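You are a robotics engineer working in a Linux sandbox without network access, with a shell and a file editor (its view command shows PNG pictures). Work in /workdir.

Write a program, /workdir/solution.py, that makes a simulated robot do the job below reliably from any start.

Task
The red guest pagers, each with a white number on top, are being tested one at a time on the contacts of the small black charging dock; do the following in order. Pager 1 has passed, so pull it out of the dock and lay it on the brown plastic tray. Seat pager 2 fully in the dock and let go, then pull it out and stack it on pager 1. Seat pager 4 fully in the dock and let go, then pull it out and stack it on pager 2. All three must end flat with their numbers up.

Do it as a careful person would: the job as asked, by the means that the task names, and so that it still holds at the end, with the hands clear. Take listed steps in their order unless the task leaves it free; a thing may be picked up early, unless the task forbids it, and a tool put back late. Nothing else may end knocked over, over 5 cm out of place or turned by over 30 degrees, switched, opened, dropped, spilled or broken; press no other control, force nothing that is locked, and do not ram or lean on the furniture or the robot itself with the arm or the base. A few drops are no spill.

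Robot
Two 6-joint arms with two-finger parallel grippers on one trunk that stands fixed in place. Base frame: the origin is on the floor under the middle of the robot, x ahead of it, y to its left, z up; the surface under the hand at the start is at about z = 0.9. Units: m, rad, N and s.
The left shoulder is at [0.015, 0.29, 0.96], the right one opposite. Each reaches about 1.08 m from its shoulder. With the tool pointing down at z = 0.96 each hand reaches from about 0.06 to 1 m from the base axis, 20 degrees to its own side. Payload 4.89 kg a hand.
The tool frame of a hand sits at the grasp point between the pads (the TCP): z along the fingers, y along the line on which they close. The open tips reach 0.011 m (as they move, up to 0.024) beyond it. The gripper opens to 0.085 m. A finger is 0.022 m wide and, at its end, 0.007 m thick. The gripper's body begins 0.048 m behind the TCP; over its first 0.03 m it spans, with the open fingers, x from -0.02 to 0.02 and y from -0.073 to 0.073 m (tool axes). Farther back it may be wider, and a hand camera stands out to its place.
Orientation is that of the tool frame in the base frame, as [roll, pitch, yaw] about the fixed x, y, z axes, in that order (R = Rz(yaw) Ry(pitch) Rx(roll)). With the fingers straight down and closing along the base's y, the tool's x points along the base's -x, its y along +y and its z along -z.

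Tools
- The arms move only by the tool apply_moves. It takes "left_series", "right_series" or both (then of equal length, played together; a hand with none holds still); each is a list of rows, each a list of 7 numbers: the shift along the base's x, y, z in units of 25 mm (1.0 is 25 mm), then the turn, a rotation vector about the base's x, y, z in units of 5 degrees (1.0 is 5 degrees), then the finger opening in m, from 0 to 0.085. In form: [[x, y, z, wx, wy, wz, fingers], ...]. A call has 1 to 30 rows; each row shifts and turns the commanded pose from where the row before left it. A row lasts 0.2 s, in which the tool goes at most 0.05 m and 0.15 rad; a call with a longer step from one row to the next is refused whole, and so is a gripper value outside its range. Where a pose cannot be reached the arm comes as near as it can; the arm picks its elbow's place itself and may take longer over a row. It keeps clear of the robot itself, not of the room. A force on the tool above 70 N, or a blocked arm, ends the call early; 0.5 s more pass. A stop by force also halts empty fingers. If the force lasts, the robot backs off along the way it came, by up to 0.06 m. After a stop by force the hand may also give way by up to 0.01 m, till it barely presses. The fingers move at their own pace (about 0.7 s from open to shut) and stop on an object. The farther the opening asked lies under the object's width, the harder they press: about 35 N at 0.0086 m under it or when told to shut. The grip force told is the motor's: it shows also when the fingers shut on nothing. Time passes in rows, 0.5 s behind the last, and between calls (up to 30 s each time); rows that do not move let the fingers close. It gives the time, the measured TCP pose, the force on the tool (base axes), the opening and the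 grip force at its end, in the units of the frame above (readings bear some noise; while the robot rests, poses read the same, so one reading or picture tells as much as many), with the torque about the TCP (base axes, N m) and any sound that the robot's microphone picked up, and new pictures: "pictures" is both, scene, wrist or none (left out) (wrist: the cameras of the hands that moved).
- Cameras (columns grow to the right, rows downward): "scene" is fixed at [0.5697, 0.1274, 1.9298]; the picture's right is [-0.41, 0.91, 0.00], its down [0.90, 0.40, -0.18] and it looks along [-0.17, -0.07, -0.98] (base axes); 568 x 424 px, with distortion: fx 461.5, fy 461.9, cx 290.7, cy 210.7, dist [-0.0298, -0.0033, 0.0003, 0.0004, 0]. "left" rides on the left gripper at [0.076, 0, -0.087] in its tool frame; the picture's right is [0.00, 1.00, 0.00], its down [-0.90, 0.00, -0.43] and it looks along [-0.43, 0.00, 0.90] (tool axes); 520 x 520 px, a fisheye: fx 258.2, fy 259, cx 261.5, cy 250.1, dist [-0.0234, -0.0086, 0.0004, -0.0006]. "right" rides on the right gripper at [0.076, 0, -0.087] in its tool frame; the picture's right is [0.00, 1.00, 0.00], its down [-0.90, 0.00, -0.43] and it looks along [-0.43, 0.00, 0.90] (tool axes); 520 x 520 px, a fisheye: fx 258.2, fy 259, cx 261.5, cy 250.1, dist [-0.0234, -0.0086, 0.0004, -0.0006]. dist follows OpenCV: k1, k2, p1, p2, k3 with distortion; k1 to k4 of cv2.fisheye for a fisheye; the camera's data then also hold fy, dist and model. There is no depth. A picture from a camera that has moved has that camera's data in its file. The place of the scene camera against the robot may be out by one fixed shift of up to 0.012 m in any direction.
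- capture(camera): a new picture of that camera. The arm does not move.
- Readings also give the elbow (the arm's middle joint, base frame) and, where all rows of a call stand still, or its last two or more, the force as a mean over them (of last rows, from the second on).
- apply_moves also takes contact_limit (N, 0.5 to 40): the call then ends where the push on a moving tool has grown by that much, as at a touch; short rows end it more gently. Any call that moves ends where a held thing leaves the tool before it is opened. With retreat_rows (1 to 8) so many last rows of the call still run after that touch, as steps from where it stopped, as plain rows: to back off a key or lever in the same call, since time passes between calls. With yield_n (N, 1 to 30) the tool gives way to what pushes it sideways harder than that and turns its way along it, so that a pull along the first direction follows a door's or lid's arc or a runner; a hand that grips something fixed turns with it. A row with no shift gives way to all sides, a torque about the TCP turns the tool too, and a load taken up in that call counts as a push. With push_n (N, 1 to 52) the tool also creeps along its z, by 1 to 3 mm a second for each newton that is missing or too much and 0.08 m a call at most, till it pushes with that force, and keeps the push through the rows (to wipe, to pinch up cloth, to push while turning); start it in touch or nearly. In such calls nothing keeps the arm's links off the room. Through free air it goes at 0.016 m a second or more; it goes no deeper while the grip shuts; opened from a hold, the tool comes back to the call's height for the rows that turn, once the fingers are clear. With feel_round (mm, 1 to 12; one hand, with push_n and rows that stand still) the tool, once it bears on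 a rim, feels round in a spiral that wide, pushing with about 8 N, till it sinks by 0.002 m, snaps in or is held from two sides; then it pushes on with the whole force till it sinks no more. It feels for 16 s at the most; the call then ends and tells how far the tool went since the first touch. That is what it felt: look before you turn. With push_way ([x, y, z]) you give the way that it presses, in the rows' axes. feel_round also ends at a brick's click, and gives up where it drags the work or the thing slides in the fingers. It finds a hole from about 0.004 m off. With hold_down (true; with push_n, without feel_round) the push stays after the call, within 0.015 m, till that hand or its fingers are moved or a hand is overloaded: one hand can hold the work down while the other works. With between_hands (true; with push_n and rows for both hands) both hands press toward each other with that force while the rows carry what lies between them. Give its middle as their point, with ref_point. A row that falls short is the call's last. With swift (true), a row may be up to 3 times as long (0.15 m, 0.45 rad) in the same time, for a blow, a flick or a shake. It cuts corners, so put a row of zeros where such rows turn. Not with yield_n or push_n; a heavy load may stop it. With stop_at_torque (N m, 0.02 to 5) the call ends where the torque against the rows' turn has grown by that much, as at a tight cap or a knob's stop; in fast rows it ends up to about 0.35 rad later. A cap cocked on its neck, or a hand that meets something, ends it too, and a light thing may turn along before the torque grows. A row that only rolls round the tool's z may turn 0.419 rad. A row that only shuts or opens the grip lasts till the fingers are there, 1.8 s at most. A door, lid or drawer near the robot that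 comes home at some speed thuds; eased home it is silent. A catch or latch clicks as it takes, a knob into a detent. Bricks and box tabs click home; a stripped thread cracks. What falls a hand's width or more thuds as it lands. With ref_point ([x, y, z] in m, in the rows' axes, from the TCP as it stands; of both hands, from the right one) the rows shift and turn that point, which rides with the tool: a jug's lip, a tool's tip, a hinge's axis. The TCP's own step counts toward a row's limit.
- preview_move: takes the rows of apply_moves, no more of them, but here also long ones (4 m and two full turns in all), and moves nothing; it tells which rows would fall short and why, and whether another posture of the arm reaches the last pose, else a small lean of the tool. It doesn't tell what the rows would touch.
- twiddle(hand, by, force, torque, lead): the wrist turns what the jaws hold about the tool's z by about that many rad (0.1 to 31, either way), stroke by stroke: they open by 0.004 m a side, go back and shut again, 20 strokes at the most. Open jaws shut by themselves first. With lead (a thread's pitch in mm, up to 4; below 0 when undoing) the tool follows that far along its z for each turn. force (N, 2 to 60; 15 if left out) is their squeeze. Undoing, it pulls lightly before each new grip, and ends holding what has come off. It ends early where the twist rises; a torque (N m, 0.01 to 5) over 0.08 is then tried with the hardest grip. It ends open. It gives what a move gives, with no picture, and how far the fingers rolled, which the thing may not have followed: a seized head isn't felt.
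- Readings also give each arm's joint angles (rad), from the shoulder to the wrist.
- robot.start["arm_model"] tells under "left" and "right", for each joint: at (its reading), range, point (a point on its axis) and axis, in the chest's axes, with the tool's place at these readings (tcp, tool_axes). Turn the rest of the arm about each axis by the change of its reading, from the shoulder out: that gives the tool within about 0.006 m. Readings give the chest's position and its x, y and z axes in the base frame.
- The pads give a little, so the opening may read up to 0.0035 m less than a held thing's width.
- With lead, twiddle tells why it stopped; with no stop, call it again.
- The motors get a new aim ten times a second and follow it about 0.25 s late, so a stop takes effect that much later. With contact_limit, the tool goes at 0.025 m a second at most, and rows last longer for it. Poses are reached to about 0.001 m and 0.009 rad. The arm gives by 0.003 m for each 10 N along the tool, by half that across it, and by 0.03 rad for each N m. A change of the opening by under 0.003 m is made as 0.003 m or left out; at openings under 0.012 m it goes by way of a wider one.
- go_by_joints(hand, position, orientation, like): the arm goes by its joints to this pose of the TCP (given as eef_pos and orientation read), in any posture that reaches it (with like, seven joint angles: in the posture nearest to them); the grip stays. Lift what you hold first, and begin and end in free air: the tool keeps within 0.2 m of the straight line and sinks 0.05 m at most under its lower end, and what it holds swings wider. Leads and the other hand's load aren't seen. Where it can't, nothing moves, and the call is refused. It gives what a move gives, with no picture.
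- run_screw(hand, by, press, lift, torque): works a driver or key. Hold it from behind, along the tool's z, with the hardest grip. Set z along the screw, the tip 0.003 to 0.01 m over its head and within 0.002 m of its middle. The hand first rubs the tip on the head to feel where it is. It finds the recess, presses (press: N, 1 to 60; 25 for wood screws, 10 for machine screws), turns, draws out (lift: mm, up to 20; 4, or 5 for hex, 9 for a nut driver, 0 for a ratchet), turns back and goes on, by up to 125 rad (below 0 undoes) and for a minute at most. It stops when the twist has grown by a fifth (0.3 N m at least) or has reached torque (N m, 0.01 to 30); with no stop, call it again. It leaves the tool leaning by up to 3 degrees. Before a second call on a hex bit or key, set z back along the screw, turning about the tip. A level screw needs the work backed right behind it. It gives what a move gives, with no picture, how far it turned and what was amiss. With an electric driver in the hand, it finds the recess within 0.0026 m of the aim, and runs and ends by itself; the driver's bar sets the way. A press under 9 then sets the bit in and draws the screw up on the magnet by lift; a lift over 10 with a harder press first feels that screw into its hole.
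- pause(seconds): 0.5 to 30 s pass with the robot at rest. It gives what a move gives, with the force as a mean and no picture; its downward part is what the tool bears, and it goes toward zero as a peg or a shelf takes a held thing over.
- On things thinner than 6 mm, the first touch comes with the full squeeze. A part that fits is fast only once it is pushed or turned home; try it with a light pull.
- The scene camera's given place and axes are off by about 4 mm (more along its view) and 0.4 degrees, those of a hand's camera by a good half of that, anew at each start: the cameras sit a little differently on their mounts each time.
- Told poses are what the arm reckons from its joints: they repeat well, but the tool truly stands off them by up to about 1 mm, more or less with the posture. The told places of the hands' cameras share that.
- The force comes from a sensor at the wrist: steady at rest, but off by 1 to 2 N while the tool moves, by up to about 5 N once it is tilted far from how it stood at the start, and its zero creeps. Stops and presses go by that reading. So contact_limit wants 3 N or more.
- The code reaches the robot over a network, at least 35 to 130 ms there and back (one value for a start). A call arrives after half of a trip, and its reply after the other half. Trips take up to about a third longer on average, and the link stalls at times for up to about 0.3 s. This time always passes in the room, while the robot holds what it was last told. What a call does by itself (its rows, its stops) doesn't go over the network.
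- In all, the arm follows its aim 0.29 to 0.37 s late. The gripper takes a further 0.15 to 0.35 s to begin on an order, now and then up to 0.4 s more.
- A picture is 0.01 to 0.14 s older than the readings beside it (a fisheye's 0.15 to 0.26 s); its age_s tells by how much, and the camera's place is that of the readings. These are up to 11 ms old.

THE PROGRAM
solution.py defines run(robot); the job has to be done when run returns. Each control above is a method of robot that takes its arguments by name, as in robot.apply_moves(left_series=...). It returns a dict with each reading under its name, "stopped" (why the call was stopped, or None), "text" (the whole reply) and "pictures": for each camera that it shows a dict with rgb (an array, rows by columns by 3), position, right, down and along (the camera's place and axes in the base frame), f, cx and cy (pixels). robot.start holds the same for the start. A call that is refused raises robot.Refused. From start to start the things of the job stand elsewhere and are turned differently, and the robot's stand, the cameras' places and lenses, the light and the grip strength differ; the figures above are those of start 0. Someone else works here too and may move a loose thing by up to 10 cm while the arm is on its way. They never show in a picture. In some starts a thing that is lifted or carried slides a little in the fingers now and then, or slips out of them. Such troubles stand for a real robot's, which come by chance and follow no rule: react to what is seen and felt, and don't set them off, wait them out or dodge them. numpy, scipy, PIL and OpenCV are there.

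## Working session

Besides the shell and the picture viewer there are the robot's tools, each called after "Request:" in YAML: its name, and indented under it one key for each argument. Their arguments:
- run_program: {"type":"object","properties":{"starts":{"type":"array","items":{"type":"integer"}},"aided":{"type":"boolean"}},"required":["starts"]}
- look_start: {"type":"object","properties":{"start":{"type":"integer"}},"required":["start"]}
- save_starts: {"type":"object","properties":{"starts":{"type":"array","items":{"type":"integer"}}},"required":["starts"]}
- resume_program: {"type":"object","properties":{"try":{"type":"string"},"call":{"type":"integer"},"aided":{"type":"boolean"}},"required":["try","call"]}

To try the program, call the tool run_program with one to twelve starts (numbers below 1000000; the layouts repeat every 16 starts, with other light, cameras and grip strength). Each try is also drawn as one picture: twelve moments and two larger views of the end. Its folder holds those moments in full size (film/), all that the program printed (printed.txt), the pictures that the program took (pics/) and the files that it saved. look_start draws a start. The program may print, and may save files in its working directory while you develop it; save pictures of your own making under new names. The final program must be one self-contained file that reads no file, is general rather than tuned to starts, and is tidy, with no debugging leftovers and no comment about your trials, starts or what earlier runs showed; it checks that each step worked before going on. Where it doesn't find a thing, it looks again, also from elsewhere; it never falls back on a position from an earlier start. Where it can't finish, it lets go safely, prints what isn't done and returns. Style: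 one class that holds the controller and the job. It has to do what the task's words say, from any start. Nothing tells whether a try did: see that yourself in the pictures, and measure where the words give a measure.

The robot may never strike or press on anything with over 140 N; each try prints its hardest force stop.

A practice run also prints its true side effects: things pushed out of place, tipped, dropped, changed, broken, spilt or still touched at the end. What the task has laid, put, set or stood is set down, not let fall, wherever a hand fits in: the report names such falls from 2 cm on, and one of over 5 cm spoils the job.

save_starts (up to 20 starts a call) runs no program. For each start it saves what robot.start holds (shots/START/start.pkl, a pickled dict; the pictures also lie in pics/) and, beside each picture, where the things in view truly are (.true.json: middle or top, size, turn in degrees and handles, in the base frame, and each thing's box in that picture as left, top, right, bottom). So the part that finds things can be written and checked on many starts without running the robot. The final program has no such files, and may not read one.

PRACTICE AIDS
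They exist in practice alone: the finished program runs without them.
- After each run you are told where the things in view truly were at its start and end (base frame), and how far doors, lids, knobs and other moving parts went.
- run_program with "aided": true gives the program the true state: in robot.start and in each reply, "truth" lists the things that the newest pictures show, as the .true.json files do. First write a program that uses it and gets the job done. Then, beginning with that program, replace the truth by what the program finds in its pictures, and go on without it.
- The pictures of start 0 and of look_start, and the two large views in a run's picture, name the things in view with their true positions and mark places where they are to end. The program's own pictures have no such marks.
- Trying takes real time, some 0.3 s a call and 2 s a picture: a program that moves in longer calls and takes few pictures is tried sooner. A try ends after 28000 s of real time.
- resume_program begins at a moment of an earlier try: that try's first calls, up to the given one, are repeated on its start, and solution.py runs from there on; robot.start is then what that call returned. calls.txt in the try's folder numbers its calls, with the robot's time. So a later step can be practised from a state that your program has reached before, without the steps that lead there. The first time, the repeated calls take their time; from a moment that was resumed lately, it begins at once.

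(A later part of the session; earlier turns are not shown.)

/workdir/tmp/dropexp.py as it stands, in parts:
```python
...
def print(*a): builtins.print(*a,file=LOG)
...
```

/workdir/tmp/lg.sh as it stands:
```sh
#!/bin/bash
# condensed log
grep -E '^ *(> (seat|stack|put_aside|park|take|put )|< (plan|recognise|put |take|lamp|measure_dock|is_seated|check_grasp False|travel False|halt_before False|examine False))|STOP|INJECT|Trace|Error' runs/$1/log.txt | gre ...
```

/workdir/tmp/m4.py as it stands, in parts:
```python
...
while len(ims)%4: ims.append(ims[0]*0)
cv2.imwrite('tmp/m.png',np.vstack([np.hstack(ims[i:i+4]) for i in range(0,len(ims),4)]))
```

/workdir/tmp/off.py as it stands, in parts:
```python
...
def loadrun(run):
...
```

```bash
cd /workdir && for s in 012_start11 012_start3; do echo == $s; grep -B14 '< take False' runs/$s/log.txt | cut -c1-200 | sed -E 's/^ +//' | grep -v '^< travel True'; done
```

```text
== 012_start11
> examine P(0.5064 -0.0079 0.9120 y-122.5 t0.0) 2
> travel T(0.5503 0.0018 1.0020 y12 l0)
#35 t=57.6 right rows=11 lim=None -> [0.5507, 0.001, 1.0025] F [0.3, 1.0, 0.6] o 0.0852 0.0  
#36 capture right [([0.469, 0.26, 0.916], 92.0, 0), ([0.502, 0.003, 0.912], -123.0, 0), ([0.619, -0.098, 0.912], -165.0, 0), ([0.67, 0.12, 0.912], 90.0, 0)]
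< recognise {pose=P(0.5020 0.0024 0.9120 y-123.1 t0.0) number=2 score=2.000} ERR [ 0.  -0.6  0. ] yaw -0.1 (0.0s)
< examine True  (0.1s)
< plan {cost=21.909 hand=right grasp=T(0.0000 0.0000 0.0164 y90 l30)}  (3.5s)
> take 2 T(0.0000 0.0000 0.0164 y90 l30)
> travel T(0.4886 0.0111 0.9561 y-33 l30)
#37 t=64.0 right rows=10 lim=None -> [0.4888, 0.011, 0.9575] F [1.1, -0.5, 0.7] o 0.0852 0.1  
#38 capture right [([0.469, 0.26, 0.916], 92.0, 0), ([0.444, 0.009, 0.912], -123.0, 0), ([0.619, -0.098, 0.912], -165.0, 0), ([0.67, 0.12, 0.912], 90.0, 0)]
< recognise {pose=P(0.4417 0.0086 0.9120 y57.9 t0.0) number=2 score=1.633} ERR [-2.3 -0.4  0. ] yaw 0.9 (0.1s)
< take False  (0.2s)
--
> travel T(0.5813 -0.0540 1.0426 y67 l0)
#61 t=111.2 right rows=22 lim=None -> [0.5807, -0.0542, 1.0424] F [0.2, 0.4, 0.4] o 0.0852 0.0  
#62 capture right [([0.469, 0.26, 0.916], 92.0, 0), ([0.559, -0.001, 0.936], -100.0, 90), ([0.619, -0.098, 0.912], -165.0, 0), ([0.67, 0.12, 0.912], 90.0, 0)]
< recognise None  (1.2s)
< recognise None  (0.3s)
< examine True  (4.6s)
< plan {cost=3.812 hand=right grasp=T(0.0000 0.0000 0.0215 y-90 l0)}  (0.1s)
> take 2 T(0.0000 0.0000 0.0215 y-90 l0)
> travel T(0.5868 -0.0429 1.0046 y-23 l13)
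#63 t=117.0 right rows=16 lim=None -> [0.5866, -0.0433, 1.0044] F [0.0, -0.3, 0.4] o 0.0852 0.0  
#64 capture right [([0.469, 0.26, 0.916], 92.0, 0), ([0.559, -0.001, 0.936], -100.0, 90), ([0.619, -0.098, 0.912], -165.0, 0), ([0.67, 0.12, 0.912], 90.0, 0)]
< recognise {pose=P(0.5676 0.0015 0.9336 y84.8 t74.5) number=None score=0.850} ERR [ 8.6  2.5 -2.4] yaw 4.8 (0.4s)
< take False  (0.5s)
--
< examine True  (0.4s)
< plan {cost=21.737 hand=right grasp=P(0.0000 0.0000 -0.0164 y90.0 t30.0)}  (0.2s)
> take 4 P(0.0000 0.0000 -0.0164 y90.0 t30.0)
> travel T(0.6351 0.0137 0.9524 y108 l60)
#134 t=248.0 right rows=11 lim=None -> [0.6341, 0.0149, 1.0021] F [-0.4, -1.0, 1.1] o 0.0852 0.0  
#135 t=250.7 right rows=2 lim=6 -> [0.6341, 0.0144, 0.9516] F [-0.4, -1.0, 0.7] o 0.0852 0.0  
#136 capture right [([0.469, 0.26, 0.916], 92.0, 0), ([0.468, 0.259, 0.94], -88.0, 0), ([0.648, -0.028, 0.936], 18.0, 90), ([0.67, 0.12, 0.912], 90.0, 0)]
#137 t=252.9 right rows=7 lim=5 -> [0.643, -0.0114, 0.9355] F [-0.6, -0.6, 1.8] o 0.0852 0.1  
#138 t=254.6 right rows=2 lim=None -> [0.643, -0.0114, 0.9355] F [-0.9, -0.4, 1.9] o 0.072 28.3  
#139 capture right [([0.469, 0.26, 0.916], 92.0, 0), ([0.468, 0.259, 0.94], -88.0, 0), ([0.648, -0.028, 0.936], 18.0, 90), ([0.67, 0.12, 0.912], 90.0, 0)]
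< check_grasp False pager in tool [8.178, -0.0, 14.165] at P(0.6480 -0.0270 0.9353 y18.4 t90.7) (0.1s)
#140 t=256.7 right rows=2 lim=None -> [0.643, -0.0114, 0.9355] F [-0.7, -0.6, 2.1] o 0.0852 0.0  
#141 t=258.6 right rows=6 lim=None -> [0.6308, 0.0253, 0.9586] F [-0.5, -0.9, 0.8] o 0.0852 0.0  
< take False  (0.3s)
== 012_start3
< examine True  (0.4s)
< plan {cost=21.838 hand=left grasp=P(0.0000 0.0000 -0.0164 y0.0 t30.0)}  (0.2s)
> take 2 P(0.0000 0.0000 -0.0164 y0.0 t30.0)
> travel T(0.3967 0.1629 0.9526 y106 l60)
#63 t=120.2 left rows=11 lim=None -> [0.3969, 0.1637, 1.0042] F [1.8, 1.0, 2.0] o 0.0851 0.0  
#64 t=123.0 left rows=2 lim=6 -> [0.3964, 0.1639, 0.9543] F [2.8, 0.6, 1.8] o 0.0851 0.0  
#65 capture left [([0.464, 0.379, 0.916], 90.0, 0), ([0.409, 0.12, 0.936], 119.0, 90), ([0.463, -0.032, 0.912], -127.0, 0), ([0.57, 0.17, 0.912], 90.0, 0)]
#66 t=125.2 left rows=7 lim=5 -> [0.4043, 0.1379, 0.9371] F [1.7, 0.4, 1.7] o 0.0851 0.1  
#67 t=126.8 left rows=2 lim=None -> [0.4043, 0.138, 0.9372] F [1.4, 0.4, 1.8] o 0.0722 24.9  
#68 capture left [([0.464, 0.379, 0.916], 90.0, 0), ([0.41, 0.12, 0.936], -85.0, 90), ([0.463, -0.032, 0.912], -127.0, 0), ([0.57, 0.17, 0.912], 90.0, 0)]
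< check_grasp False pager in tool [8.178, 0.0, 14.165] at P(0.4088 0.1223 0.9371 y106.1 t90.4) (0.1s)
#69 t=128.6 left rows=2 lim=None -> [0.4043, 0.138, 0.9372] F [1.7, 0.4, 1.8] o 0.0851 0.1  
#70 t=130.3 left rows=5 lim=None -> [0.3943, 0.1754, 0.96] F [2.0, 0.5, 1.6] o 0.0851 0.2  
< take False  (0.3s)
--
< plan {cost=inf hand=left grasp=None}  (0.0s)
< plan {cost=20.024 hand=left grasp=T(0.0000 0.0000 0.0164 y90 l30)}  (0.2s)
> take 4 T(0.0000 0.0000 0.0164 y90 l30)
> travel T(0.4811 0.0703 0.9531 y14 l60)
#182 t=342.8 left rows=24 lim=None -> [0.4815, 0.0695, 0.983] F [0.1, 3.0, 0.6] o 0.0851 0.1  
#183 t=344.8 left rows=2 lim=6 -> [0.4815, 0.0697, 0.9531] F [-0.3, 2.7, -0.2] o 0.0851 0.0  
#184 capture left [([0.464, 0.379, 0.916], 90.0, 0), ([0.464, 0.379, 0.94], -180.0, 0), ([0.438, 0.059, 0.936], -76.0, 90), ([0.57, 0.17, 0.912], 90.0, 0)]
#185 t=347.0 left rows=7 lim=5 -> [0.4543, 0.063, 0.9368] F [0.0, 2.8, 0.6] o 0.0851 0.1  
#186 t=348.8 left rows=2 lim=None -> [0.4543, 0.063, 0.9369] F [-0.1, 3.1, 1.0] o 0.0722 24.9  
#187 capture left [([0.464, 0.379, 0.916], 90.0, 0), ([0.464, 0.379, 0.94], -180.0, 0), ([0.438, 0.059, 0.936], -76.0, 90), ([0.57, 0.17, 0.912], 90.0, 0)]
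< check_grasp True pager in tool [12.253, -1.233, 19.585] at T(0.4321 0.0564 0.9377 y104 l72) (0.1s)
#188 t=350.7 left rows=2 lim=None -> [0.4543, 0.063, 0.9369] F [-0.4, 2.6, 0.2] o 0.0851 0.1  
#189 t=352.4 left rows=5 lim=None -> [0.4919, 0.0724, 0.9598] F [-0.2, 2.5, -1.0] o 0.0851 0.1  
< take False  (0.3s)
```

```bash
cd /workdir && for s in 011_start7 011_start13 011_start14; do echo == $s; tmp/lg.sh $s 130 | grep -E 'INJECT|False|> put |put_aside|> seat|STOP|> take'; done
```

```text
== 011_start7
> take 1 T(0.0000 0.0000 0.0215 y-90 l0)
> put P(0.4250 0.2250 0.9160 y32.0 t0.0) 0.010
> seat 2
> take 2 T(0.0000 0.0000 0.0215 y90 l0)
> put P(0.7680 -0.0396 0.9210 y-90.0 t0.0) 0.016
> take 2 T(0.0000 0.0000 0.0215 y90 l0)
> put P(0.4249 0.2245 0.9400 y-148.1 t0.0) 0.000
INJECT pager1 row 3 [0.445 0.193 0.977]
< travel False  
< put False  
> take 2 T(0.0000 0.0000 0.0215 y90 l0)
#72 t=112.9 right rows=6 lim=None -> [0.4723, 0.1493, 0.9713] F [0.3, -0.7, -0.5] o 0.0621 0.0 STOP stopped in row 5 (right hand):
< take False  
> take 2 T(0.0000 0.0000 0.0215 y90 l0)
> put P(0.4249 0.2247 0.9400 y-148.1 t0.0) 0.000
> seat 4
> take 4 T(0.0000 0.0000 0.0215 y0 l0)
#100 t=155.6 right rows=6 lim=None -> [0.5861, -0.1327, 0.9718] F [0.2, -0.2, 0.8] o 0.0621 0.1 STOP stopped in row 6 (right hand)
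< take False  
> take 4 T(0.0000 0.0000 0.0215 y0 l0)
> put P(0.7680 -0.0396 0.9210 y0.0 t0.0) 0.016
INJECT dock row 9 [ 0.746 -0.041  0.976]
< travel False  
< put False  
> take 4 T(0.0000 0.0000 0.0215 y0 l0)
> put P(0.7680 -0.0396 0.9210 y0.0 t0.0) 0.016
> take 4 T(0.0000 0.0000 0.0215 y0 l0)
INJECT trayrim row 16 [0.496 0.089 0.967]
< travel False  
> take 4 T(0.0000 0.0000 0.0130 y90 l0)
INJECT trayrim row 8 [0.487 0.123 0.97 ]
< travel False  
> take 4 T(0.0000 0.0000 0.0130 y90 l0)
< take False  
> take 4 T(0.0000 0.0000 0.0130 y180 l0)
> put P(0.4253 0.2262 0.9640 y122.0 t0.0) 0.000
INJECT pager2 row 2 [0.46  0.17  1.002]
< travel False  
< put False  
> take 4 T(0.0000 0.0000 0.0215 y0 l0)
< take False  
< examine False  
> take 4 T(0.0000 0.0000 0.0163 y180 l40)
< take False  
< travel False  
> take 4 T(0.0000 0.0000 0.0163 y0 l40)
> put_aside
> put P(0.5600 -0.0300 0.9120 y0.0 t0.0)
> take 4 T(0.0000 0.0000 0.0130 y0 l0)
> put P(0.4248 0.2256 0.9640 y-57.9 t0.0) 0.000
== 011_start13
> take 1 T(0.0000 0.0000 0.0215 y0 l0)
> put P(0.4900 0.3000 0.9160 y2.0 t0.0) 0.010
> seat 2
> take 2 T(0.0000 0.0000 0.0215 y180 l0)
> put P(0.8187 -0.0393 0.9210 y-179.7 t0.0) 0.016
> take 2 T(0.0000 0.0000 0.0215 y180 l0)
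INJECT trayrim row 18 [0.505 0.141 0.968]
#59 t=90.8 right rows=21 lim=None -> [0.7353, -0.0113, 0.973] F [0.3, 0.9, -0.9] o 0.0619 0.0 STOP stopped in row 6 (right hand): 
< travel False  
> take 2 T(0.0000 0.0000 0.0130 y180 l0)
> put P(0.4898 0.2983 0.9400 y91.8 t0.0) 0.000
> seat 4
> take 4 T(0.0000 0.0000 0.0215 y90 l0)
< take False  
> take 4 T(0.0000 0.0000 0.0215 y90 l0)
#94 t=147.9 right rows=6 lim=None -> [0.543, -0.072, 0.97] F [0.5, 0.7, -0.4] o 0.0619 0.1 STOP stopped in row 6 (right hand): the
< take False  
> take 4 T(0.0000 0.0000 0.0215 y90 l0)
> put P(0.8187 -0.0393 0.9210 y-89.7 t0.0) 0.016
INJECT dock row 10 [ 0.778 -0.044  0.974]
#105 t=163.4 right rows=13 lim=None -> [0.7297, -0.0498, 0.9731] F [-0.2, 1.1, -0.2] o 0.0619 0.1 STOP stopped in row 9 (right han
< travel False  
< put False  
> take 4 T(0.0000 0.0000 0.0215 y90 l0)
> put P(0.8187 -0.0393 0.9210 y-89.7 t0.0) 0.016
INJECT dock row 5 [ 0.8   -0.042  0.974]
< travel False  
< put False  
> take 4 T(0.0000 0.0000 0.0232 y90 l10)
> put P(0.8187 -0.0393 0.9210 y-89.7 t0.0) 0.016
> take 4 T(0.0000 0.0000 0.0215 y90 l0)
#146 t=223.6 right rows=5 lim=None -> [0.821, -0.0391, 0.9699] F [-0.3, 1.2, -1.1] o 0.0619 0.1 STOP stopped in row 5 (right hand)
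< take False  
> take 4 T(0.0000 0.0000 0.0215 y90 l0)
> put P(0.4915 0.2986 0.9640 y-178.3 t0.0) 0.000
INJECT pager1 row 3 [0.493 0.243 1.002]
< travel False  
< put False  
> take 4 T(0.0000 0.0000 0.0163 y-90 l40)
> put_aside
> put P(0.5000 0.0600 0.9120 y90.0 t0.0)
> take 4 T(0.0000 0.0000 0.0130 y-90 l0)
INJECT trayrim row 7 [0.496 0.149 0.961]
< travel False  
> take 4 T(0.0000 0.0000 0.0130 y0 l0)
> put P(0.4917 0.2987 0.9640 y-88.4 t0.0) 0.000
== 011_start14
> take 1 T(0.0000 0.0000 0.0215 y-90 l0)
INJECT trayrim row 14 [0.509 0.083 0.969]
< travel False  
> take 1 T(0.0000 0.0000 0.0215 y-90 l0)
> put P(0.4300 0.2050 0.9160 y26.0 t0.0) 0.010
> seat 2
> take 2 T(0.0000 0.0000 0.0215 y90 l0)
> put P(0.7677 -0.0402 0.9210 y-90.1 t0.0) 0.016
> take 2 T(0.0000 0.0000 0.0215 y90 l0)
> put P(0.4287 0.2058 0.9400 y-64.1 t0.0) 0.000
> seat 4
> take 4 T(0.0000 0.0000 0.0215 y90 l0)
> put P(0.7677 -0.0402 0.9210 y-90.1 t0.0) 0.016
> take 4 T(0.0000 0.0000 0.0215 y90 l0)
INJECT trayrim row 15 [0.511 0.095 0.969]
< travel False  
> take 4 T(0.0000 0.0000 0.0130 y0 l0)
> put P(0.4293 0.2062 0.9640 y-64.1 t0.0) 0.000
INJECT pager2 row 4 [0.445 0.173 1.   ]
< travel False  
< put False  
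< examine False  
> take 4 P(0.0000 0.0000 -0.0164 y90.0 t30.0)
> put_aside
> put P(0.5300 -0.0300 0.9360 y-90.0 t90.0)
> take 4 T(0.0000 0.0000 0.0163 y180 l40)
> put_aside
> put P(0.5300 -0.0300 0.9120 y180.0 t0.0)
> take 4 T(0.0000 0.0000 0.0130 y180 l0)
> put P(0.4293 0.2062 0.9640 y115.6 t0.0) 0.000
```

```bash
cd /workdir && awk '/INJECT upset 2/{f=1} f' runs/012_start11/log.txt | sed -E 's/^ +//' | grep -v -E '^(< travel True|#[0-9]+ t=)' | cut -c1-170 | head -44; cat > tmp/v1.py <<'E'
from off import *
j,M,view=loadrun('012_start11')
ims=[]
for c in [c for c in M if 52<c<72][:8]:
    v=view(c); im=np.uint8(np.clip(v.rgb,0,255))[...,::-1].copy(); cv2.putText(im,str(c),(10,30),0,1,(0,255,0),2); ims.append(im)
ims+=[ims[0]*0]*(8-len(ims))
cv2.imwrite('tmp/m.png',np.vstack([np.hstack(ims[i:i+4]) for i in (0,4)]))
E
python tmp/v1.py
```

```text
INJECT upset 2 1 P(0.5600 0.0000 0.9360 y-100.6 t90.0)
> seat 2
> fetch 2 fn
< plan {cost=2.131 hand=right grasp=T(0.0000 0.0000 0.0215 y-90 l0)}  (0.1s)
> find 2
> examine P(0.5793 -0.0192 0.9120 y82.7 t0.0) 2
> travel T(0.6239 -0.0249 1.0020 y-7 l0)
#54 capture right [([0.469, 0.26, 0.916], 92.0, 0), ([0.559, -0.001, 0.936], -100.0, 90), ([0.619, -0.098, 0.912], -165.0, 0), ([0.67, 0.12, 0.912], 90.0, 0)]
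< recognise {pose=P(0.5592 0.0005 0.9359 y81.7 t89.0) number=None score=0.925} ERR [ 0.2  1.5 -0.1] yaw 1.7 (0.3s)
> travel T(0.4949 0.0099 1.0259 y-8 l0)
#56 capture right [([0.469, 0.26, 0.916], 92.0, 0), ([0.559, -0.001, 0.936], -100.0, 90), ([0.619, -0.098, 0.912], -165.0, 0), ([0.67, 0.12, 0.912], 90.0, 0)]
< recognise {pose=P(0.5584 -0.0007 0.9369 y77.8 t90.1) number=None score=0.908} ERR [-0.6  0.3  0.9] yaw -2.2 (0.5s)
< recognise {pose=P(0.5594 -0.0013 0.9357 y78.6 t91.1) number=None score=1.000} ERR [ 0.4 -0.3 -0.3] yaw -1.4 (0.0s)
> travel T(0.5037 -0.0359 1.0269 y33 l0)
#58 capture right [([0.469, 0.26, 0.916], 92.0, 0), ([0.559, -0.001, 0.936], -100.0, 90), ([0.619, -0.098, 0.912], -165.0, 0), ([0.67, 0.12, 0.912], 90.0, 0)]
< recognise {pose=P(0.5585 -0.0009 0.9370 y77.7 t89.8) number=None score=0.939} ERR [-0.5  0.1  1. ] yaw -2.3 (0.0s)
< recognise {pose=P(0.5586 -0.0013 0.9372 y78.4 t90.1) number=None score=0.967} ERR [-0.4 -0.3  1.2] yaw -1.6 (0.0s)
> travel T(0.5234 0.0538 1.0270 y-57 l0)
#60 capture right [([0.469, 0.26, 0.916], 92.0, 0), ([0.559, -0.001, 0.936], -100.0, 90), ([0.619, -0.098, 0.912], -165.0, 0), ([0.67, 0.12, 0.912], 90.0, 0)]
< recognise {pose=P(0.5587 -0.0012 0.9366 y78.9 t90.3) number=None score=0.833} ERR [-0.3 -0.2  0.6] yaw -1.1 (1.0s)
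< recognise {pose=P(0.5813 -0.0540 0.9526 y66.9 t13.4) number=2 score=0.884} ERR [ 22.3 -53.   16.6] yaw -13.1 (0.4s)
> travel T(0.5813 -0.0540 1.0426 y67 l0)
#62 capture right [([0.469, 0.26, 0.916], 92.0, 0), ([0.559, -0.001, 0.936], -100.0, 90), ([0.619, -0.098, 0.912], -165.0, 0), ([0.67, 0.12, 0.912], 90.0, 0)]
< recognise None  (1.2s)
< recognise None  (0.3s)
< examine True  (4.6s)
< plan {cost=3.812 hand=right grasp=T(0.0000 0.0000 0.0215 y-90 l0)}  (0.1s)
> take 2 T(0.0000 0.0000 0.0215 y-90 l0)
> travel T(0.5868 -0.0429 1.0046 y-23 l13)
#64 capture right [([0.469, 0.26, 0.916], 92.0, 0), ([0.559, -0.001, 0.936], -100.0, 90), ([0.619, -0.098, 0.912], -165.0, 0), ([0.67, 0.12, 0.912], 90.0, 0)]
< recognise {pose=P(0.5676 0.0015 0.9336 y84.8 t74.5) number=None score=0.850} ERR [ 8.6  2.5 -2.4] yaw 4.8 (0.4s)
< take False  (0.5s)
< fetch False  (5.3s)
> fetch 2 fn
> find 2
> examine P(0.5676 0.0015 0.9336 y84.8 t74.5) 2
> travel T(0.5932 -0.0292 1.0236 y130 l0)
#66 capture right [([0.469, 0.26, 0.916], 92.0, 0), ([0.559, -0.001, 0.936], -100.0, 90), ([0.619, -0.098, 0.912], -165.0, 0), ([0.67, 0.12, 0.912], 90.0, 0)]
< recognise {pose=P(0.5591 -0.0012 0.9368 y-100.6 t89.5) number=2 score=1.140} ERR [ 0.1 -0.2  0.8] yaw -0.6 (0.3s)
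> travel T(0.4953 0.0108 1.0268 y-11 l0)
#68 capture right [([0.469, 0.26, 0.916], 92.0, 0), ([0.559, -0.001, 0.936], -100.0, 90), ([0.619, -0.098, 0.912], -165.0, 0), ([0.67, 0.12, 0.912], 90.0, 0)]
< recognise {pose=P(0.5587 -0.0010 0.9366 y-100.7 t90.3) number=2 score=1.345} ERR [-0.3 -0.   0.6] yaw -0.7 (0.7s)
< examine True  (1.3s)
< plan {cost=inf hand=right grasp=None}  (0.0s)
```

View /workdir/tmp/m.png

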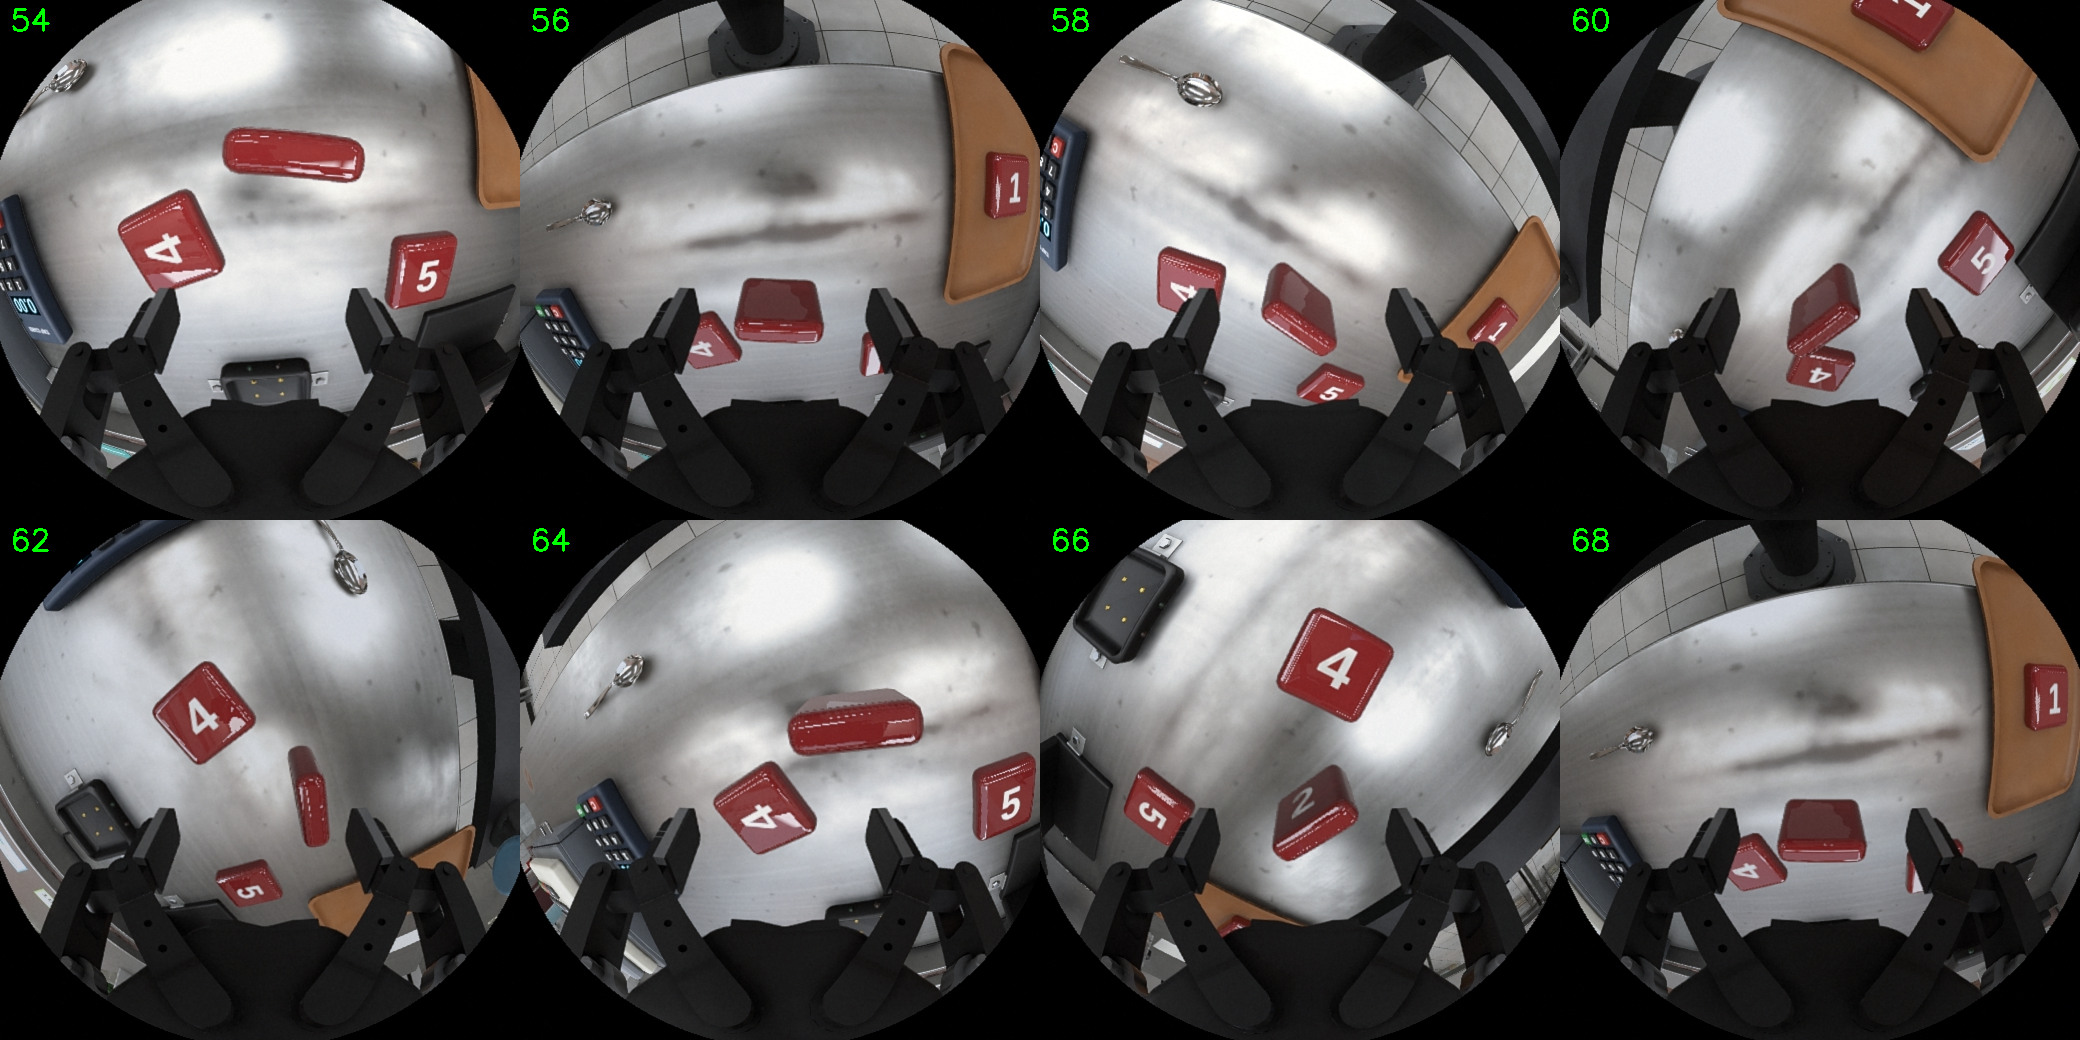

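```bash
cd /workdir && cat runs/01[012]_start*/log.txt | grep '< recognise {' | grep -v 'number=None' | python -c "
import sys,re,numpy as np
R=[]
for l in sys.stdin:
    s=float(re.search(r'score=([0-9.]+)',l)[1]); m=re.search(r'ERR \[(.*?)\]',l)
    if m: R.append((s,np.linalg.norm([float(x) for x in m[1].split()])))
R.sort(); print(len(R)); print([(s,round(e,1)) for s,e in R[:50]])
print([(s,round(e,1)) for s,e in R if e>4])"
```

```text
464
[(0.83, np.float64(10.1)), (0.884, np.float64(59.8)), (0.935, np.float64(3.8)), (1.14, np.float64(0.8)), (1.167, np.float64(0.9)), (1.345, np.float64(0.7)), (1.356, np.float64(3.1)), (1.369, np.float64(2.3)), (1.378, np.float64(0.5)), (1.444, np.float64(3.5)), (1.453, np.float64(1.4)), (1.459, np.float64(2.7)), (1.481, np.float64(2.2)), (1.491, np.float64(1.8)), (1.493, np.float64(1.2)), (1.512, np.float64(2.7)), (1.517, np.float64(2.7)), (1.518, np.float64(1.5)), (1.519, np.float64(10.1)), (1.535, np.float64(13.1)), (1.559, np.float64(1.4)), (1.562, np.float64(0.9)), (1.562, np.float64(2.7)), (1.566, np.float64(2.0)), (1.568, np.float64(1.2)), (1.579, np.float64(1.2)), (1.579, np.float64(2.5)), (1.579, np.float64(3.0)), (1.583, np.float64(1.2)), (1.587, np.float64(1.5)), (1.593, np.float64(1.0)), (1.593, np.float64(1.2)), (1.594, np.float64(2.6)), (1.596, np.float64(0.7)), (1.607, np.float64(0.8)), (1.611, np.float64(2.4)), (1.612, np.float64(1.7)), (1.613, np.float64(0.2)), (1.618, np.float64(0.5)), (1.628, np.float64(0.9)), (1.633, np.float64(2.3)), (1.633, np.float64(3.3)), (1.636, np.float64(0.9)), (1.639, np.float64(0.5)), (1.639, np.float64(0.7)), (1.651, np.float64(0.9)), (1.653, np.float64(5.3)), (1.656, np.float64(0.6)), (1.66, np.float64(3.3)), (1.666, np.float64(2.8))]
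[(0.83, np.float64(10.1)), (0.884, np.float64(59.8)), (1.519, np.float64(10.1)), (1.535, np.float64(13.1)), (1.653, np.float64(5.3)), (1.669, np.float64(5.2)), (1.686, np.float64(4.1)), (1.716, np.float64(4.4)), (1.745, np.float64(4.3)), (1.753, np.float64(4.3)), (1.769, np.float64(5.0)), (1.773, np.float64(4.4)), (1.79, np.float64(4.1)), (1.793, np.float64(4.1)), (1.793, np.float64(4.6)), (1.794, np.float64(4.3)), (1.796, np.float64(4.2)), (1.796, np.float64(4.3)), (1.798, np.float64(7.9)), (1.807, np.float64(4.6)), (1.823, np.float64(4.2)), (1.823, np.float64(4.3)), (1.858, np.float64(5.2)), (1.883, np.float64(4.0)), (1.889, np.float64(4.6)), (1.9, np.float64(4.4)), (1.908, np.float64(4.2)), (1.917, np.float64(4.2)), (1.932, np.float64(4.8)), (1.933, np.float64(4.1)), (1.942, np.float64(4.1)), (1.963, np.float64(4.4)), (1.964, np.float64(4.0)), (1.971, np.float64(4.9)), (1.983, np.float64(4.4)), (2.0, np.float64(4.5)), (2.0, np.float64(5.1))]
```

```bash
cd /workdir && grep -B3 -A3 -E 'recognise .*score=1\.(519|535|798)' runs/01[012]_start*/log.txt | sed -E 's/-  +/ /; s/:  +/ /' | cut -c1-220
```

```text
runs/011_start14/log.txt #115 t=175.4 right rows=12 lim=None -> [0.4904, 0.1105, 0.9654] F [-0.2, 0.4, -0.3] o 0.0851 0.1  
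runs/011_start14/log.txt < travel True  (0.0s)
runs/011_start14/log.txt #116 capture right [([0.429, 0.206, 0.916], 26.0, 0), ([0.429, 0.206, 0.94], -64.0, 0), ([0.493, 0.104, 0.922], -65.0, 10), ([0.62, 0.12, 0.912], 90.0, 0)]
runs/011_start14/log.txt < recognise {pose=P(0.4947 0.0981 0.9171 y-65.2 t13.2) number=4 score=1.798} ERR [ 1.7 -5.9 -4.9] yaw -0.2 (0.0s)
runs/011_start14/log.txt #117 t=177.7 right rows=7 lim=5 -> [0.4928, 0.1055, 0.9347] F [0.1, 0.5, 0.6] o 0.0851 0.2  
runs/011_start14/log.txt #118 t=179.2 right rows=2 lim=None -> [0.4927, 0.1055, 0.9348] F [-0.1, 0.4, 0.8] o 0.072 25.9  
runs/011_start14/log.txt #119 capture right [([0.429, 0.206, 0.916], 26.0, 0), ([0.429, 0.206, 0.94], -64.0, 0), ([0.493, 0.104, 0.922], -65.0, 10), ([0.62, 0.12, 0.912], 90.0, 0)]
--
runs/011_start7/log.txt #161 t=256.8 right rows=26 lim=None -> [0.4984, 0.1364, 1.0113] F [0.3, -0.6, 0.7] o 0.0852 0.1  
runs/011_start7/log.txt < travel True  (0.0s)
runs/011_start7/log.txt #162 capture right [([0.425, 0.225, 0.916], 32.0, 0), ([0.425, 0.226, 0.94], -148.0, 0), ([0.51, 0.144, 0.922], -138.0, 8), ([0.62, 0.12, 0.912], 90.0, 0)]
runs/011_start7/log.txt < recognise {pose=P(0.4994 0.1363 0.9209 y-129.4 t8.0) number=4 score=1.535} ERR [-10.6  -7.7  -1.1] yaw 8.6 (0.0s)
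runs/011_start7/log.txt < examine True  (0.3s)
runs/011_start7/log.txt < plan {cost=2.061 hand=right grasp=T(0.0000 0.0000 0.0130 y90 l0)}  (0.1s)
runs/011_start7/log.txt > take 4 T(0.0000 0.0000 0.0130 y90 l0)
--
runs/011_start7/log.txt #182 t=301.1 right rows=16 lim=None -> [0.4986, 0.1937, 1.0532] F [0.2, -0.7, 0.6] o 0.0852 0.0  
runs/011_start7/log.txt < travel True  (0.0s)
runs/011_start7/log.txt #183 capture right [([0.425, 0.225, 0.916], 32.0, 0), ([0.424, 0.226, 0.94], -148.0, 0), ([0.435, 0.129, 0.94], 42.0, 90), ([0.62, 0.12, 0.912], 90.0, 0)]
runs/011_start7/log.txt < recognise {pose=P(0.4230 0.2290 0.9304 y33.6 t29.5) number=4 score=1.519} ERR [-1.   3.  -9.6] yaw 1.6 (0.1s)
runs/011_start7/log.txt > travel T(0.4548 0.1972 1.0204 y-45 l0)
runs/011_start7/log.txt #184 t=304.9 right rows=14 lim=None -> [0.4552, 0.1971, 1.0203] F [0.4, -0.8, -0.3] o 0.0852 0.0  
runs/011_start7/log.txt < travel True  (0.0s)
```

```bash
cd /workdir && sed -E 's/^ +//' runs/011_start7/log.txt | awk '/^#158 /{f=1} /^#225 /{f=0} f' | grep -v -E '^(< travel True)' | cut -c1-190 | head -120; cat > tmp/v1.py <<'E'
from off import *
j,M,view=loadrun('011_start7')
ims=[]
for c in [160,162,164]+[c for c in M if 180<c<200][:5]:
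    if c not in M: continue
    v=view(c); im=np.uint8(np.clip(v.rgb,0,255))[...,::-1].copy(); cv2.putText(im,str(c),(10,30),0,1,(0,255,0),2); ims.append(im)
ims+=[ims[0]*0]*(8-len(ims))
cv2.imwrite('tmp/m.png',np.vstack([np.hstack(ims[i:i+4]) for i in (0,4)]))
E
python tmp/v1.py
```

```text
#158 t=249.1 right rows=2 lim=None -> [0.4877, 0.1208, 1.0306] F [0.3, -1.1, -0.4] o 0.0852 0.1  
< lay_on_stack False  (0.0s)
> fetch 4 fn
< plan {cost=1.013 hand=right grasp=T(0.0000 0.0000 0.0130 y90 l0)}  (0.1s)
> find 4
> examine P(0.4871 0.1247 0.9260 y-115.9 t0.0) 4
> travel T(0.5276 0.1051 1.0160 y-26 l0)
#159 t=250.7 right rows=4 lim=None -> [0.5272, 0.1051, 1.0157] F [0.7, -0.7, 0.1] o 0.0852 0.0  
#160 capture right [([0.425, 0.225, 0.916], 32.0, 0), ([0.425, 0.226, 0.94], -148.0, 0), ([0.499, 0.136, 0.922], -130.0, 8), ([0.62, 0.12, 0.912], 90.0, 0)]
< recognise {pose=P(0.4993 0.1363 0.9210 y-129.4 t7.8) number=4 score=1.933} ERR [ 0.3  0.3 -1. ] yaw 0.6 (0.1s)
> travel T(0.4993 0.1363 1.0110 y135 l0)
#161 t=256.8 right rows=26 lim=None -> [0.4984, 0.1364, 1.0113] F [0.3, -0.6, 0.7] o 0.0852 0.1  
#162 capture right [([0.425, 0.225, 0.916], 32.0, 0), ([0.425, 0.226, 0.94], -148.0, 0), ([0.51, 0.144, 0.922], -138.0, 8), ([0.62, 0.12, 0.912], 90.0, 0)]
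< recognise {pose=P(0.4994 0.1363 0.9209 y-129.4 t8.0) number=4 score=1.535} ERR [-10.6  -7.7  -1.1] yaw 8.6 (0.0s)
< examine True  (0.3s)
< plan {cost=2.061 hand=right grasp=T(0.0000 0.0000 0.0130 y90 l0)}  (0.1s)
> take 4 T(0.0000 0.0000 0.0130 y90 l0)
> travel T(0.4963 0.1415 0.9656 y-39 l8)
#163 t=263.4 right rows=28 lim=None -> [0.4964, 0.1414, 0.9665] F [-0.1, -0.3, 1.2] o 0.0852 0.0  
#164 capture right [([0.425, 0.225, 0.916], 32.0, 0), ([0.425, 0.226, 0.94], -148.0, 0), ([0.511, 0.146, 0.922], -139.0, 8), ([0.62, 0.12, 0.912], 90.0, 0)]
< recognise {pose=P(0.5119 0.1460 0.9220 y-139.2 t8.4) number=4 score=1.761} ERR [ 0.9 -0.  -0. ] yaw -0.2 (0.1s)
< take False  (0.1s)
< fetch False  (0.5s)
> fetch 4 fn
< plan {cost=2.295 hand=right grasp=T(0.0000 0.0000 0.0130 y90 l0)}  (0.1s)
> find 4
> examine P(0.5119 0.1460 0.9220 y-139.2 t8.4) 4
> travel T(0.5459 0.1754 1.0120 y41 l0)
#165 t=267.6 right rows=16 lim=None -> [0.5449, 0.1755, 1.0132] F [0.2, -1.7, 0.2] o 0.0852 0.0  
#166 capture right [([0.425, 0.225, 0.916], 32.0, 0), ([0.425, 0.226, 0.94], -148.0, 0), ([0.511, 0.146, 0.922], -139.0, 8), ([0.62, 0.12, 0.912], 90.0, 0)]
< recognise {pose=P(0.5115 0.1473 0.9200 y-138.3 t7.6) number=4 score=1.942} ERR [ 0.5  1.3 -2. ] yaw 0.7 (0.0s)
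> travel T(0.5115 0.1473 1.0100 y-90 l0)
#167 t=272.9 right rows=22 lim=None -> [0.511, 0.147, 1.0115] F [0.2, -1.0, 1.1] o 0.0852 0.0  
#168 capture right [([0.425, 0.225, 0.916], 32.0, 0), ([0.425, 0.226, 0.94], -148.0, 0), ([0.511, 0.146, 0.922], -139.0, 8), ([0.62, 0.12, 0.912], 90.0, 0)]
< recognise {pose=P(0.5115 0.1465 0.9232 y-138.7 t7.6) number=4 score=1.701} ERR [0.5 0.5 1.2] yaw 0.3 (0.0s)
< examine True  (0.2s)
< plan {cost=2.083 hand=right grasp=T(0.0000 0.0000 0.0130 y180 l0)}  (0.1s)
> take 4 T(0.0000 0.0000 0.0130 y180 l0)
> travel T(0.5085 0.1517 0.9678 y41 l8)
#169 t=278.2 right rows=22 lim=None -> [0.5095, 0.151, 0.9691] F [0.2, -1.8, 1.0] o 0.0852 0.0  
#170 capture right [([0.425, 0.225, 0.916], 32.0, 0), ([0.425, 0.226, 0.94], -148.0, 0), ([0.511, 0.146, 0.922], -139.0, 8), ([0.62, 0.12, 0.912], 90.0, 0)]
< recognise {pose=P(0.5118 0.1471 0.9218 y-138.7 t8.6) number=4 score=1.867} ERR [ 0.8  1.1 -0.2] yaw 0.3 (0.0s)
#171 t=280.4 right rows=7 lim=5 -> [0.5112, 0.1482, 0.9376] F [0.4, -1.1, 0.6] o 0.0852 0.0  
#172 t=282.1 right rows=2 lim=None -> [0.5114, 0.1473, 0.9378] F [0.4, -0.8, 1.6] o 0.072 32.6  
#173 capture right [([0.425, 0.225, 0.916], 32.0, 0), ([0.425, 0.226, 0.94], -148.0, 0), ([0.512, 0.145, 0.922], -139.0, 8), ([0.62, 0.12, 0.912], 90.0, 0)]
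< check_grasp True pager in tool [-0.321, 0.374, 14.606] at P(0.5123 0.1461 0.9233 y-138.8 t7.7) (0.0s)
#174 t=284.2 right rows=6 lim=None -> [0.5113, 0.1473, 0.9689] F [0.4, -1.0, -0.4] o 0.072 33.3  
< take True  (0.2s)
< fetch True  (0.6s)
> lay_on_stack [1, 2]
> halt_before
> travel T(0.4723 0.1509 0.9636 y-58 l0)
#175 t=288.5 right rows=18 lim=None -> [0.4724, 0.151, 1.0026] F [0.8, -0.7, 0.1] o 0.072 32.5  
#176 t=290.7 right rows=2 lim=6 -> [0.472, 0.1512, 0.9643] F [1.1, -0.6, 0.0] o 0.072 33.0  
#177 capture right [([0.425, 0.225, 0.916], 32.0, 0), ([0.425, 0.226, 0.94], -148.0, 0), ([0.472, 0.152, 0.948], 122.0, 1), ([0.62, 0.12, 0.912], 90.0, 0)]
< check_grasp True pager in tool [0.298, 0.533, 14.879] at P(0.4723 0.1517 0.9494 y122.2 t0.2) (0.0s)
< halt_before view:right  (0.1s)
< recognise {pose=P(0.4253 0.2262 0.9400 y-148.0 t0.0) number=2 score=1.942} ERR [0.3 0.2 0. ] yaw 0.0 (0.0s)
> put P(0.4253 0.2262 0.9640 y122.0 t0.0) 0.000
> travel T(0.4250 0.2257 1.0020 y-58 l0)
INJECT pager2 row 2 [0.46  0.17  1.002]
#178 t=293.0 right rows=5 lim=None -> [0.4611, 0.169, 1.0018] F [0.7, -1.4, 1.3] o 0.0852 0.1  
#179 t=294.1 right rows=2 lim=None -> [0.4602, 0.1694, 1.032] F [0.1, -0.3, 0.6] o 0.0852 0.0  
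< travel False  (0.0s)
#180 t=295.6 right rows=4 lim=None -> [0.4607, 0.1694, 1.0618] F [0.6, -1.4, 0.4] o 0.0621 0.0  
#181 t=297.1 right rows=2 lim=None -> [0.4607, 0.1694, 1.0618] F [0.4, -1.4, 0.5] o 0.0852 0.0  
< put False  (0.0s)
< lay_on_stack False  (0.2s)
> fetch 4 fn
< plan {cost=1.121 hand=right grasp=T(0.0000 0.0000 0.0130 y-90 l0)}  (0.1s)
> find 4
> examine P(0.4604 0.1699 0.9640 y122.2 t0.0) 4
> travel T(0.4985 0.1939 1.0540 y32 l0)
#182 t=301.1 right rows=16 lim=None -> [0.4986, 0.1937, 1.0532] F [0.2, -0.7, 0.6] o 0.0852 0.0  
#183 capture right [([0.425, 0.225, 0.916], 32.0, 0), ([0.424, 0.226, 0.94], -148.0, 0), ([0.435, 0.129, 0.94], 42.0, 90), ([0.62, 0.12, 0.912], 90.0, 0)]
< recognise {pose=P(0.4230 0.2290 0.9304 y33.6 t29.5) number=4 score=1.519} ERR [-1.   3.  -9.6] yaw 1.6 (0.1s)
> travel T(0.4548 0.1972 1.0204 y-45 l0)
#184 t=304.9 right rows=14 lim=None -> [0.4552, 0.1971, 1.0203] F [0.4, -0.8, -0.3] o 0.0852 0.0  
#185 capture right [([0.425, 0.225, 0.916], 32.0, 0), ([0.424, 0.226, 0.94], -148.0, 0), ([0.435, 0.129, 0.94], 42.0, 90), ([0.62, 0.12, 0.912], 90.0, 0)]
< recognise {pose=P(0.4259 0.2248 0.9403 y32.3 t12.8) number=4 score=1.369} ERR [ 1.9 -1.2  0.3] yaw 0.3 (0.5s)
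< examine True  (0.8s)
< plan {cost=4.472 hand=right grasp=T(0.0000 0.0000 0.0215 y0 l0)}  (0.1s)
> take 4 T(0.0000 0.0000 0.0215 y0 l0)
> travel T(0.4365 0.2194 0.9925 y32 l13)
#186 t=309.1 right rows=14 lim=None -> [0.4372, 0.2191, 0.9921] F [0.8, -1.2, 0.5] o 0.0852 0.2  
#187 capture right [([0.425, 0.225, 0.916], 32.0, 0), ([0.424, 0.226, 0.94], -148.0, 0), ([0.435, 0.129, 0.94], 42.0, 90), ([0.62, 0.12, 0.912], 90.0, 0)]
< recognise None  (0.2s)
< take False  (0.3s)
< fetch False  (1.2s)
> fetch 4 fn
< plan {cost=5.652 hand=right grasp=T(0.0000 0.0000 0.0139 y-90 l5)}  (0.1s)
> find 4
> examine P(0.4259 0.2248 0.9403 y32.3 t12.8) 4
> travel T(0.4640 0.2488 1.0303 y32 l0)
#188 t=311.4 right rows=6 lim=None -> [0.4644, 0.2497, 1.0308] F [0.4, -0.9, 0.1] o 0.0852 0.1  
#189 capture right [([0.425, 0.225, 0.916], 32.0, 0), ([0.424, 0.226, 0.94], -148.0, 0), ([0.435, 0.129, 0.94], 42.0, 90), ([0.62, 0.12, 0.912], 90.0, 0)]
< recognise None  (0.2s)
< examine False  (0.4s)
> examine P(0.4426 0.1137 0.9120 y21.4 t0.0) 4
> travel T(0.4845 0.1301 1.0020 y21 l0)
#190 t=313.8 right rows=6 lim=None -> [0.4852, 0.1306, 1.0014] F [0.5, -0.8, 0.6] o 0.0852 0.1  
#191 capture right [([0.425, 0.225, 0.916], 32.0, 0), ([0.424, 0.226, 0.94], -148.0, 0), ([0.435, 0.129, 0.94], 42.0, 90), ([0.62, 0.12, 0.912], 90.0, 0)]
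< recognise {pose=P(0.4339 0.1352 0.9397 y21.1 t101.8) number=None score=0.933} ERR [-1.1  6.2 -0.3] yaw -20.9 (0.1s)
> travel T(0.3939 0.1352 1.0297 y0 l0)
#192 t=316.2 right rows=7 lim=None -> [0.3941, 0.1358, 1.0296] F [0.4, -1.3, 0.7] o 0.0852 0.0  
#193 capture right [([0.425, 0.225, 0.916], 32.0, 0), ([0.424, 0.226, 0.94], -148.0, 0), ([0.435, 0.129, 0.94], 42.0, 90), ([0.62, 0.12, 0.912], 90.0, 0)]
< recognise {pose=P(0.4268 0.2238 0.9412 y35.3 t7.7) number=4 score=0.935} ERR [ 2.8 -2.2  1.2] yaw 3.3 (0.5s)
< recognise {pose=P(0.4374 0.1292 0.9393 y17.6 t91.8) number=None score=0.633} ERR [ 2.4  0.2 -0.7] yaw -24.4 (0.2s)
> travel T(0.4339 0.1352 1.0297 y-90 l0)
#194 t=320.9 right rows=16 lim=None -> [0.4351, 0.1355, 1.0296] F [0.3, -0.8, 0.6] o 0.0852 0.0  
#195 capture right [([0.425, 0.225, 0.916], 32.0, 0), ([0.424, 0.226, 0.94], -148.0, 0), ([0.435, 0.129, 0.94], 42.0, 90), ([0.62, 0.12, 0.912], 90.0, 0)]
< recognise {pose=P(0.4355 0.1292 0.9416 y22.2 t90.2) number=None score=0.661} ERR [0.5 0.2 1.6] yaw -19.8 (0.6s)
< recognise {pose=P(0.4339 0.1267 0.9359 y24.4 t90.7) number=None score=0.808} ERR [-1.1 -2.3 -4.1] yaw -17.6 (0.2s)
> travel T(0.4339 0.0867 1.0259 y90 l0)
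#196 t=328.3 right rows=29 lim=None -> [0.4353, 0.087, 1.0266] F [0.5, -0.7, 0.8] o 0.0852 0.1  
#197 capture right [([0.425, 0.225, 0.916], 32.0, 0), ([0.424, 0.226, 0.94], -148.0, 0), ([0.435, 0.129, 0.94], 42.0, 90), ([0.62, 0.12, 0.912], 90.0, 0)]
< recognise {pose=P(0.4353 0.1293 0.9422 y113.2 t90.9) number=4 score=1.481} ERR [0.3 0.3 2.2] yaw -18.8 (0.6s)
< examine True  (2.6s)
< plan {cost=inf hand=right grasp=None}  (0.0s)
< plan {cost=26.586 hand=right grasp=T(0.0000 0.0000 0.0163 y180 l40)}  (0.3s)
```

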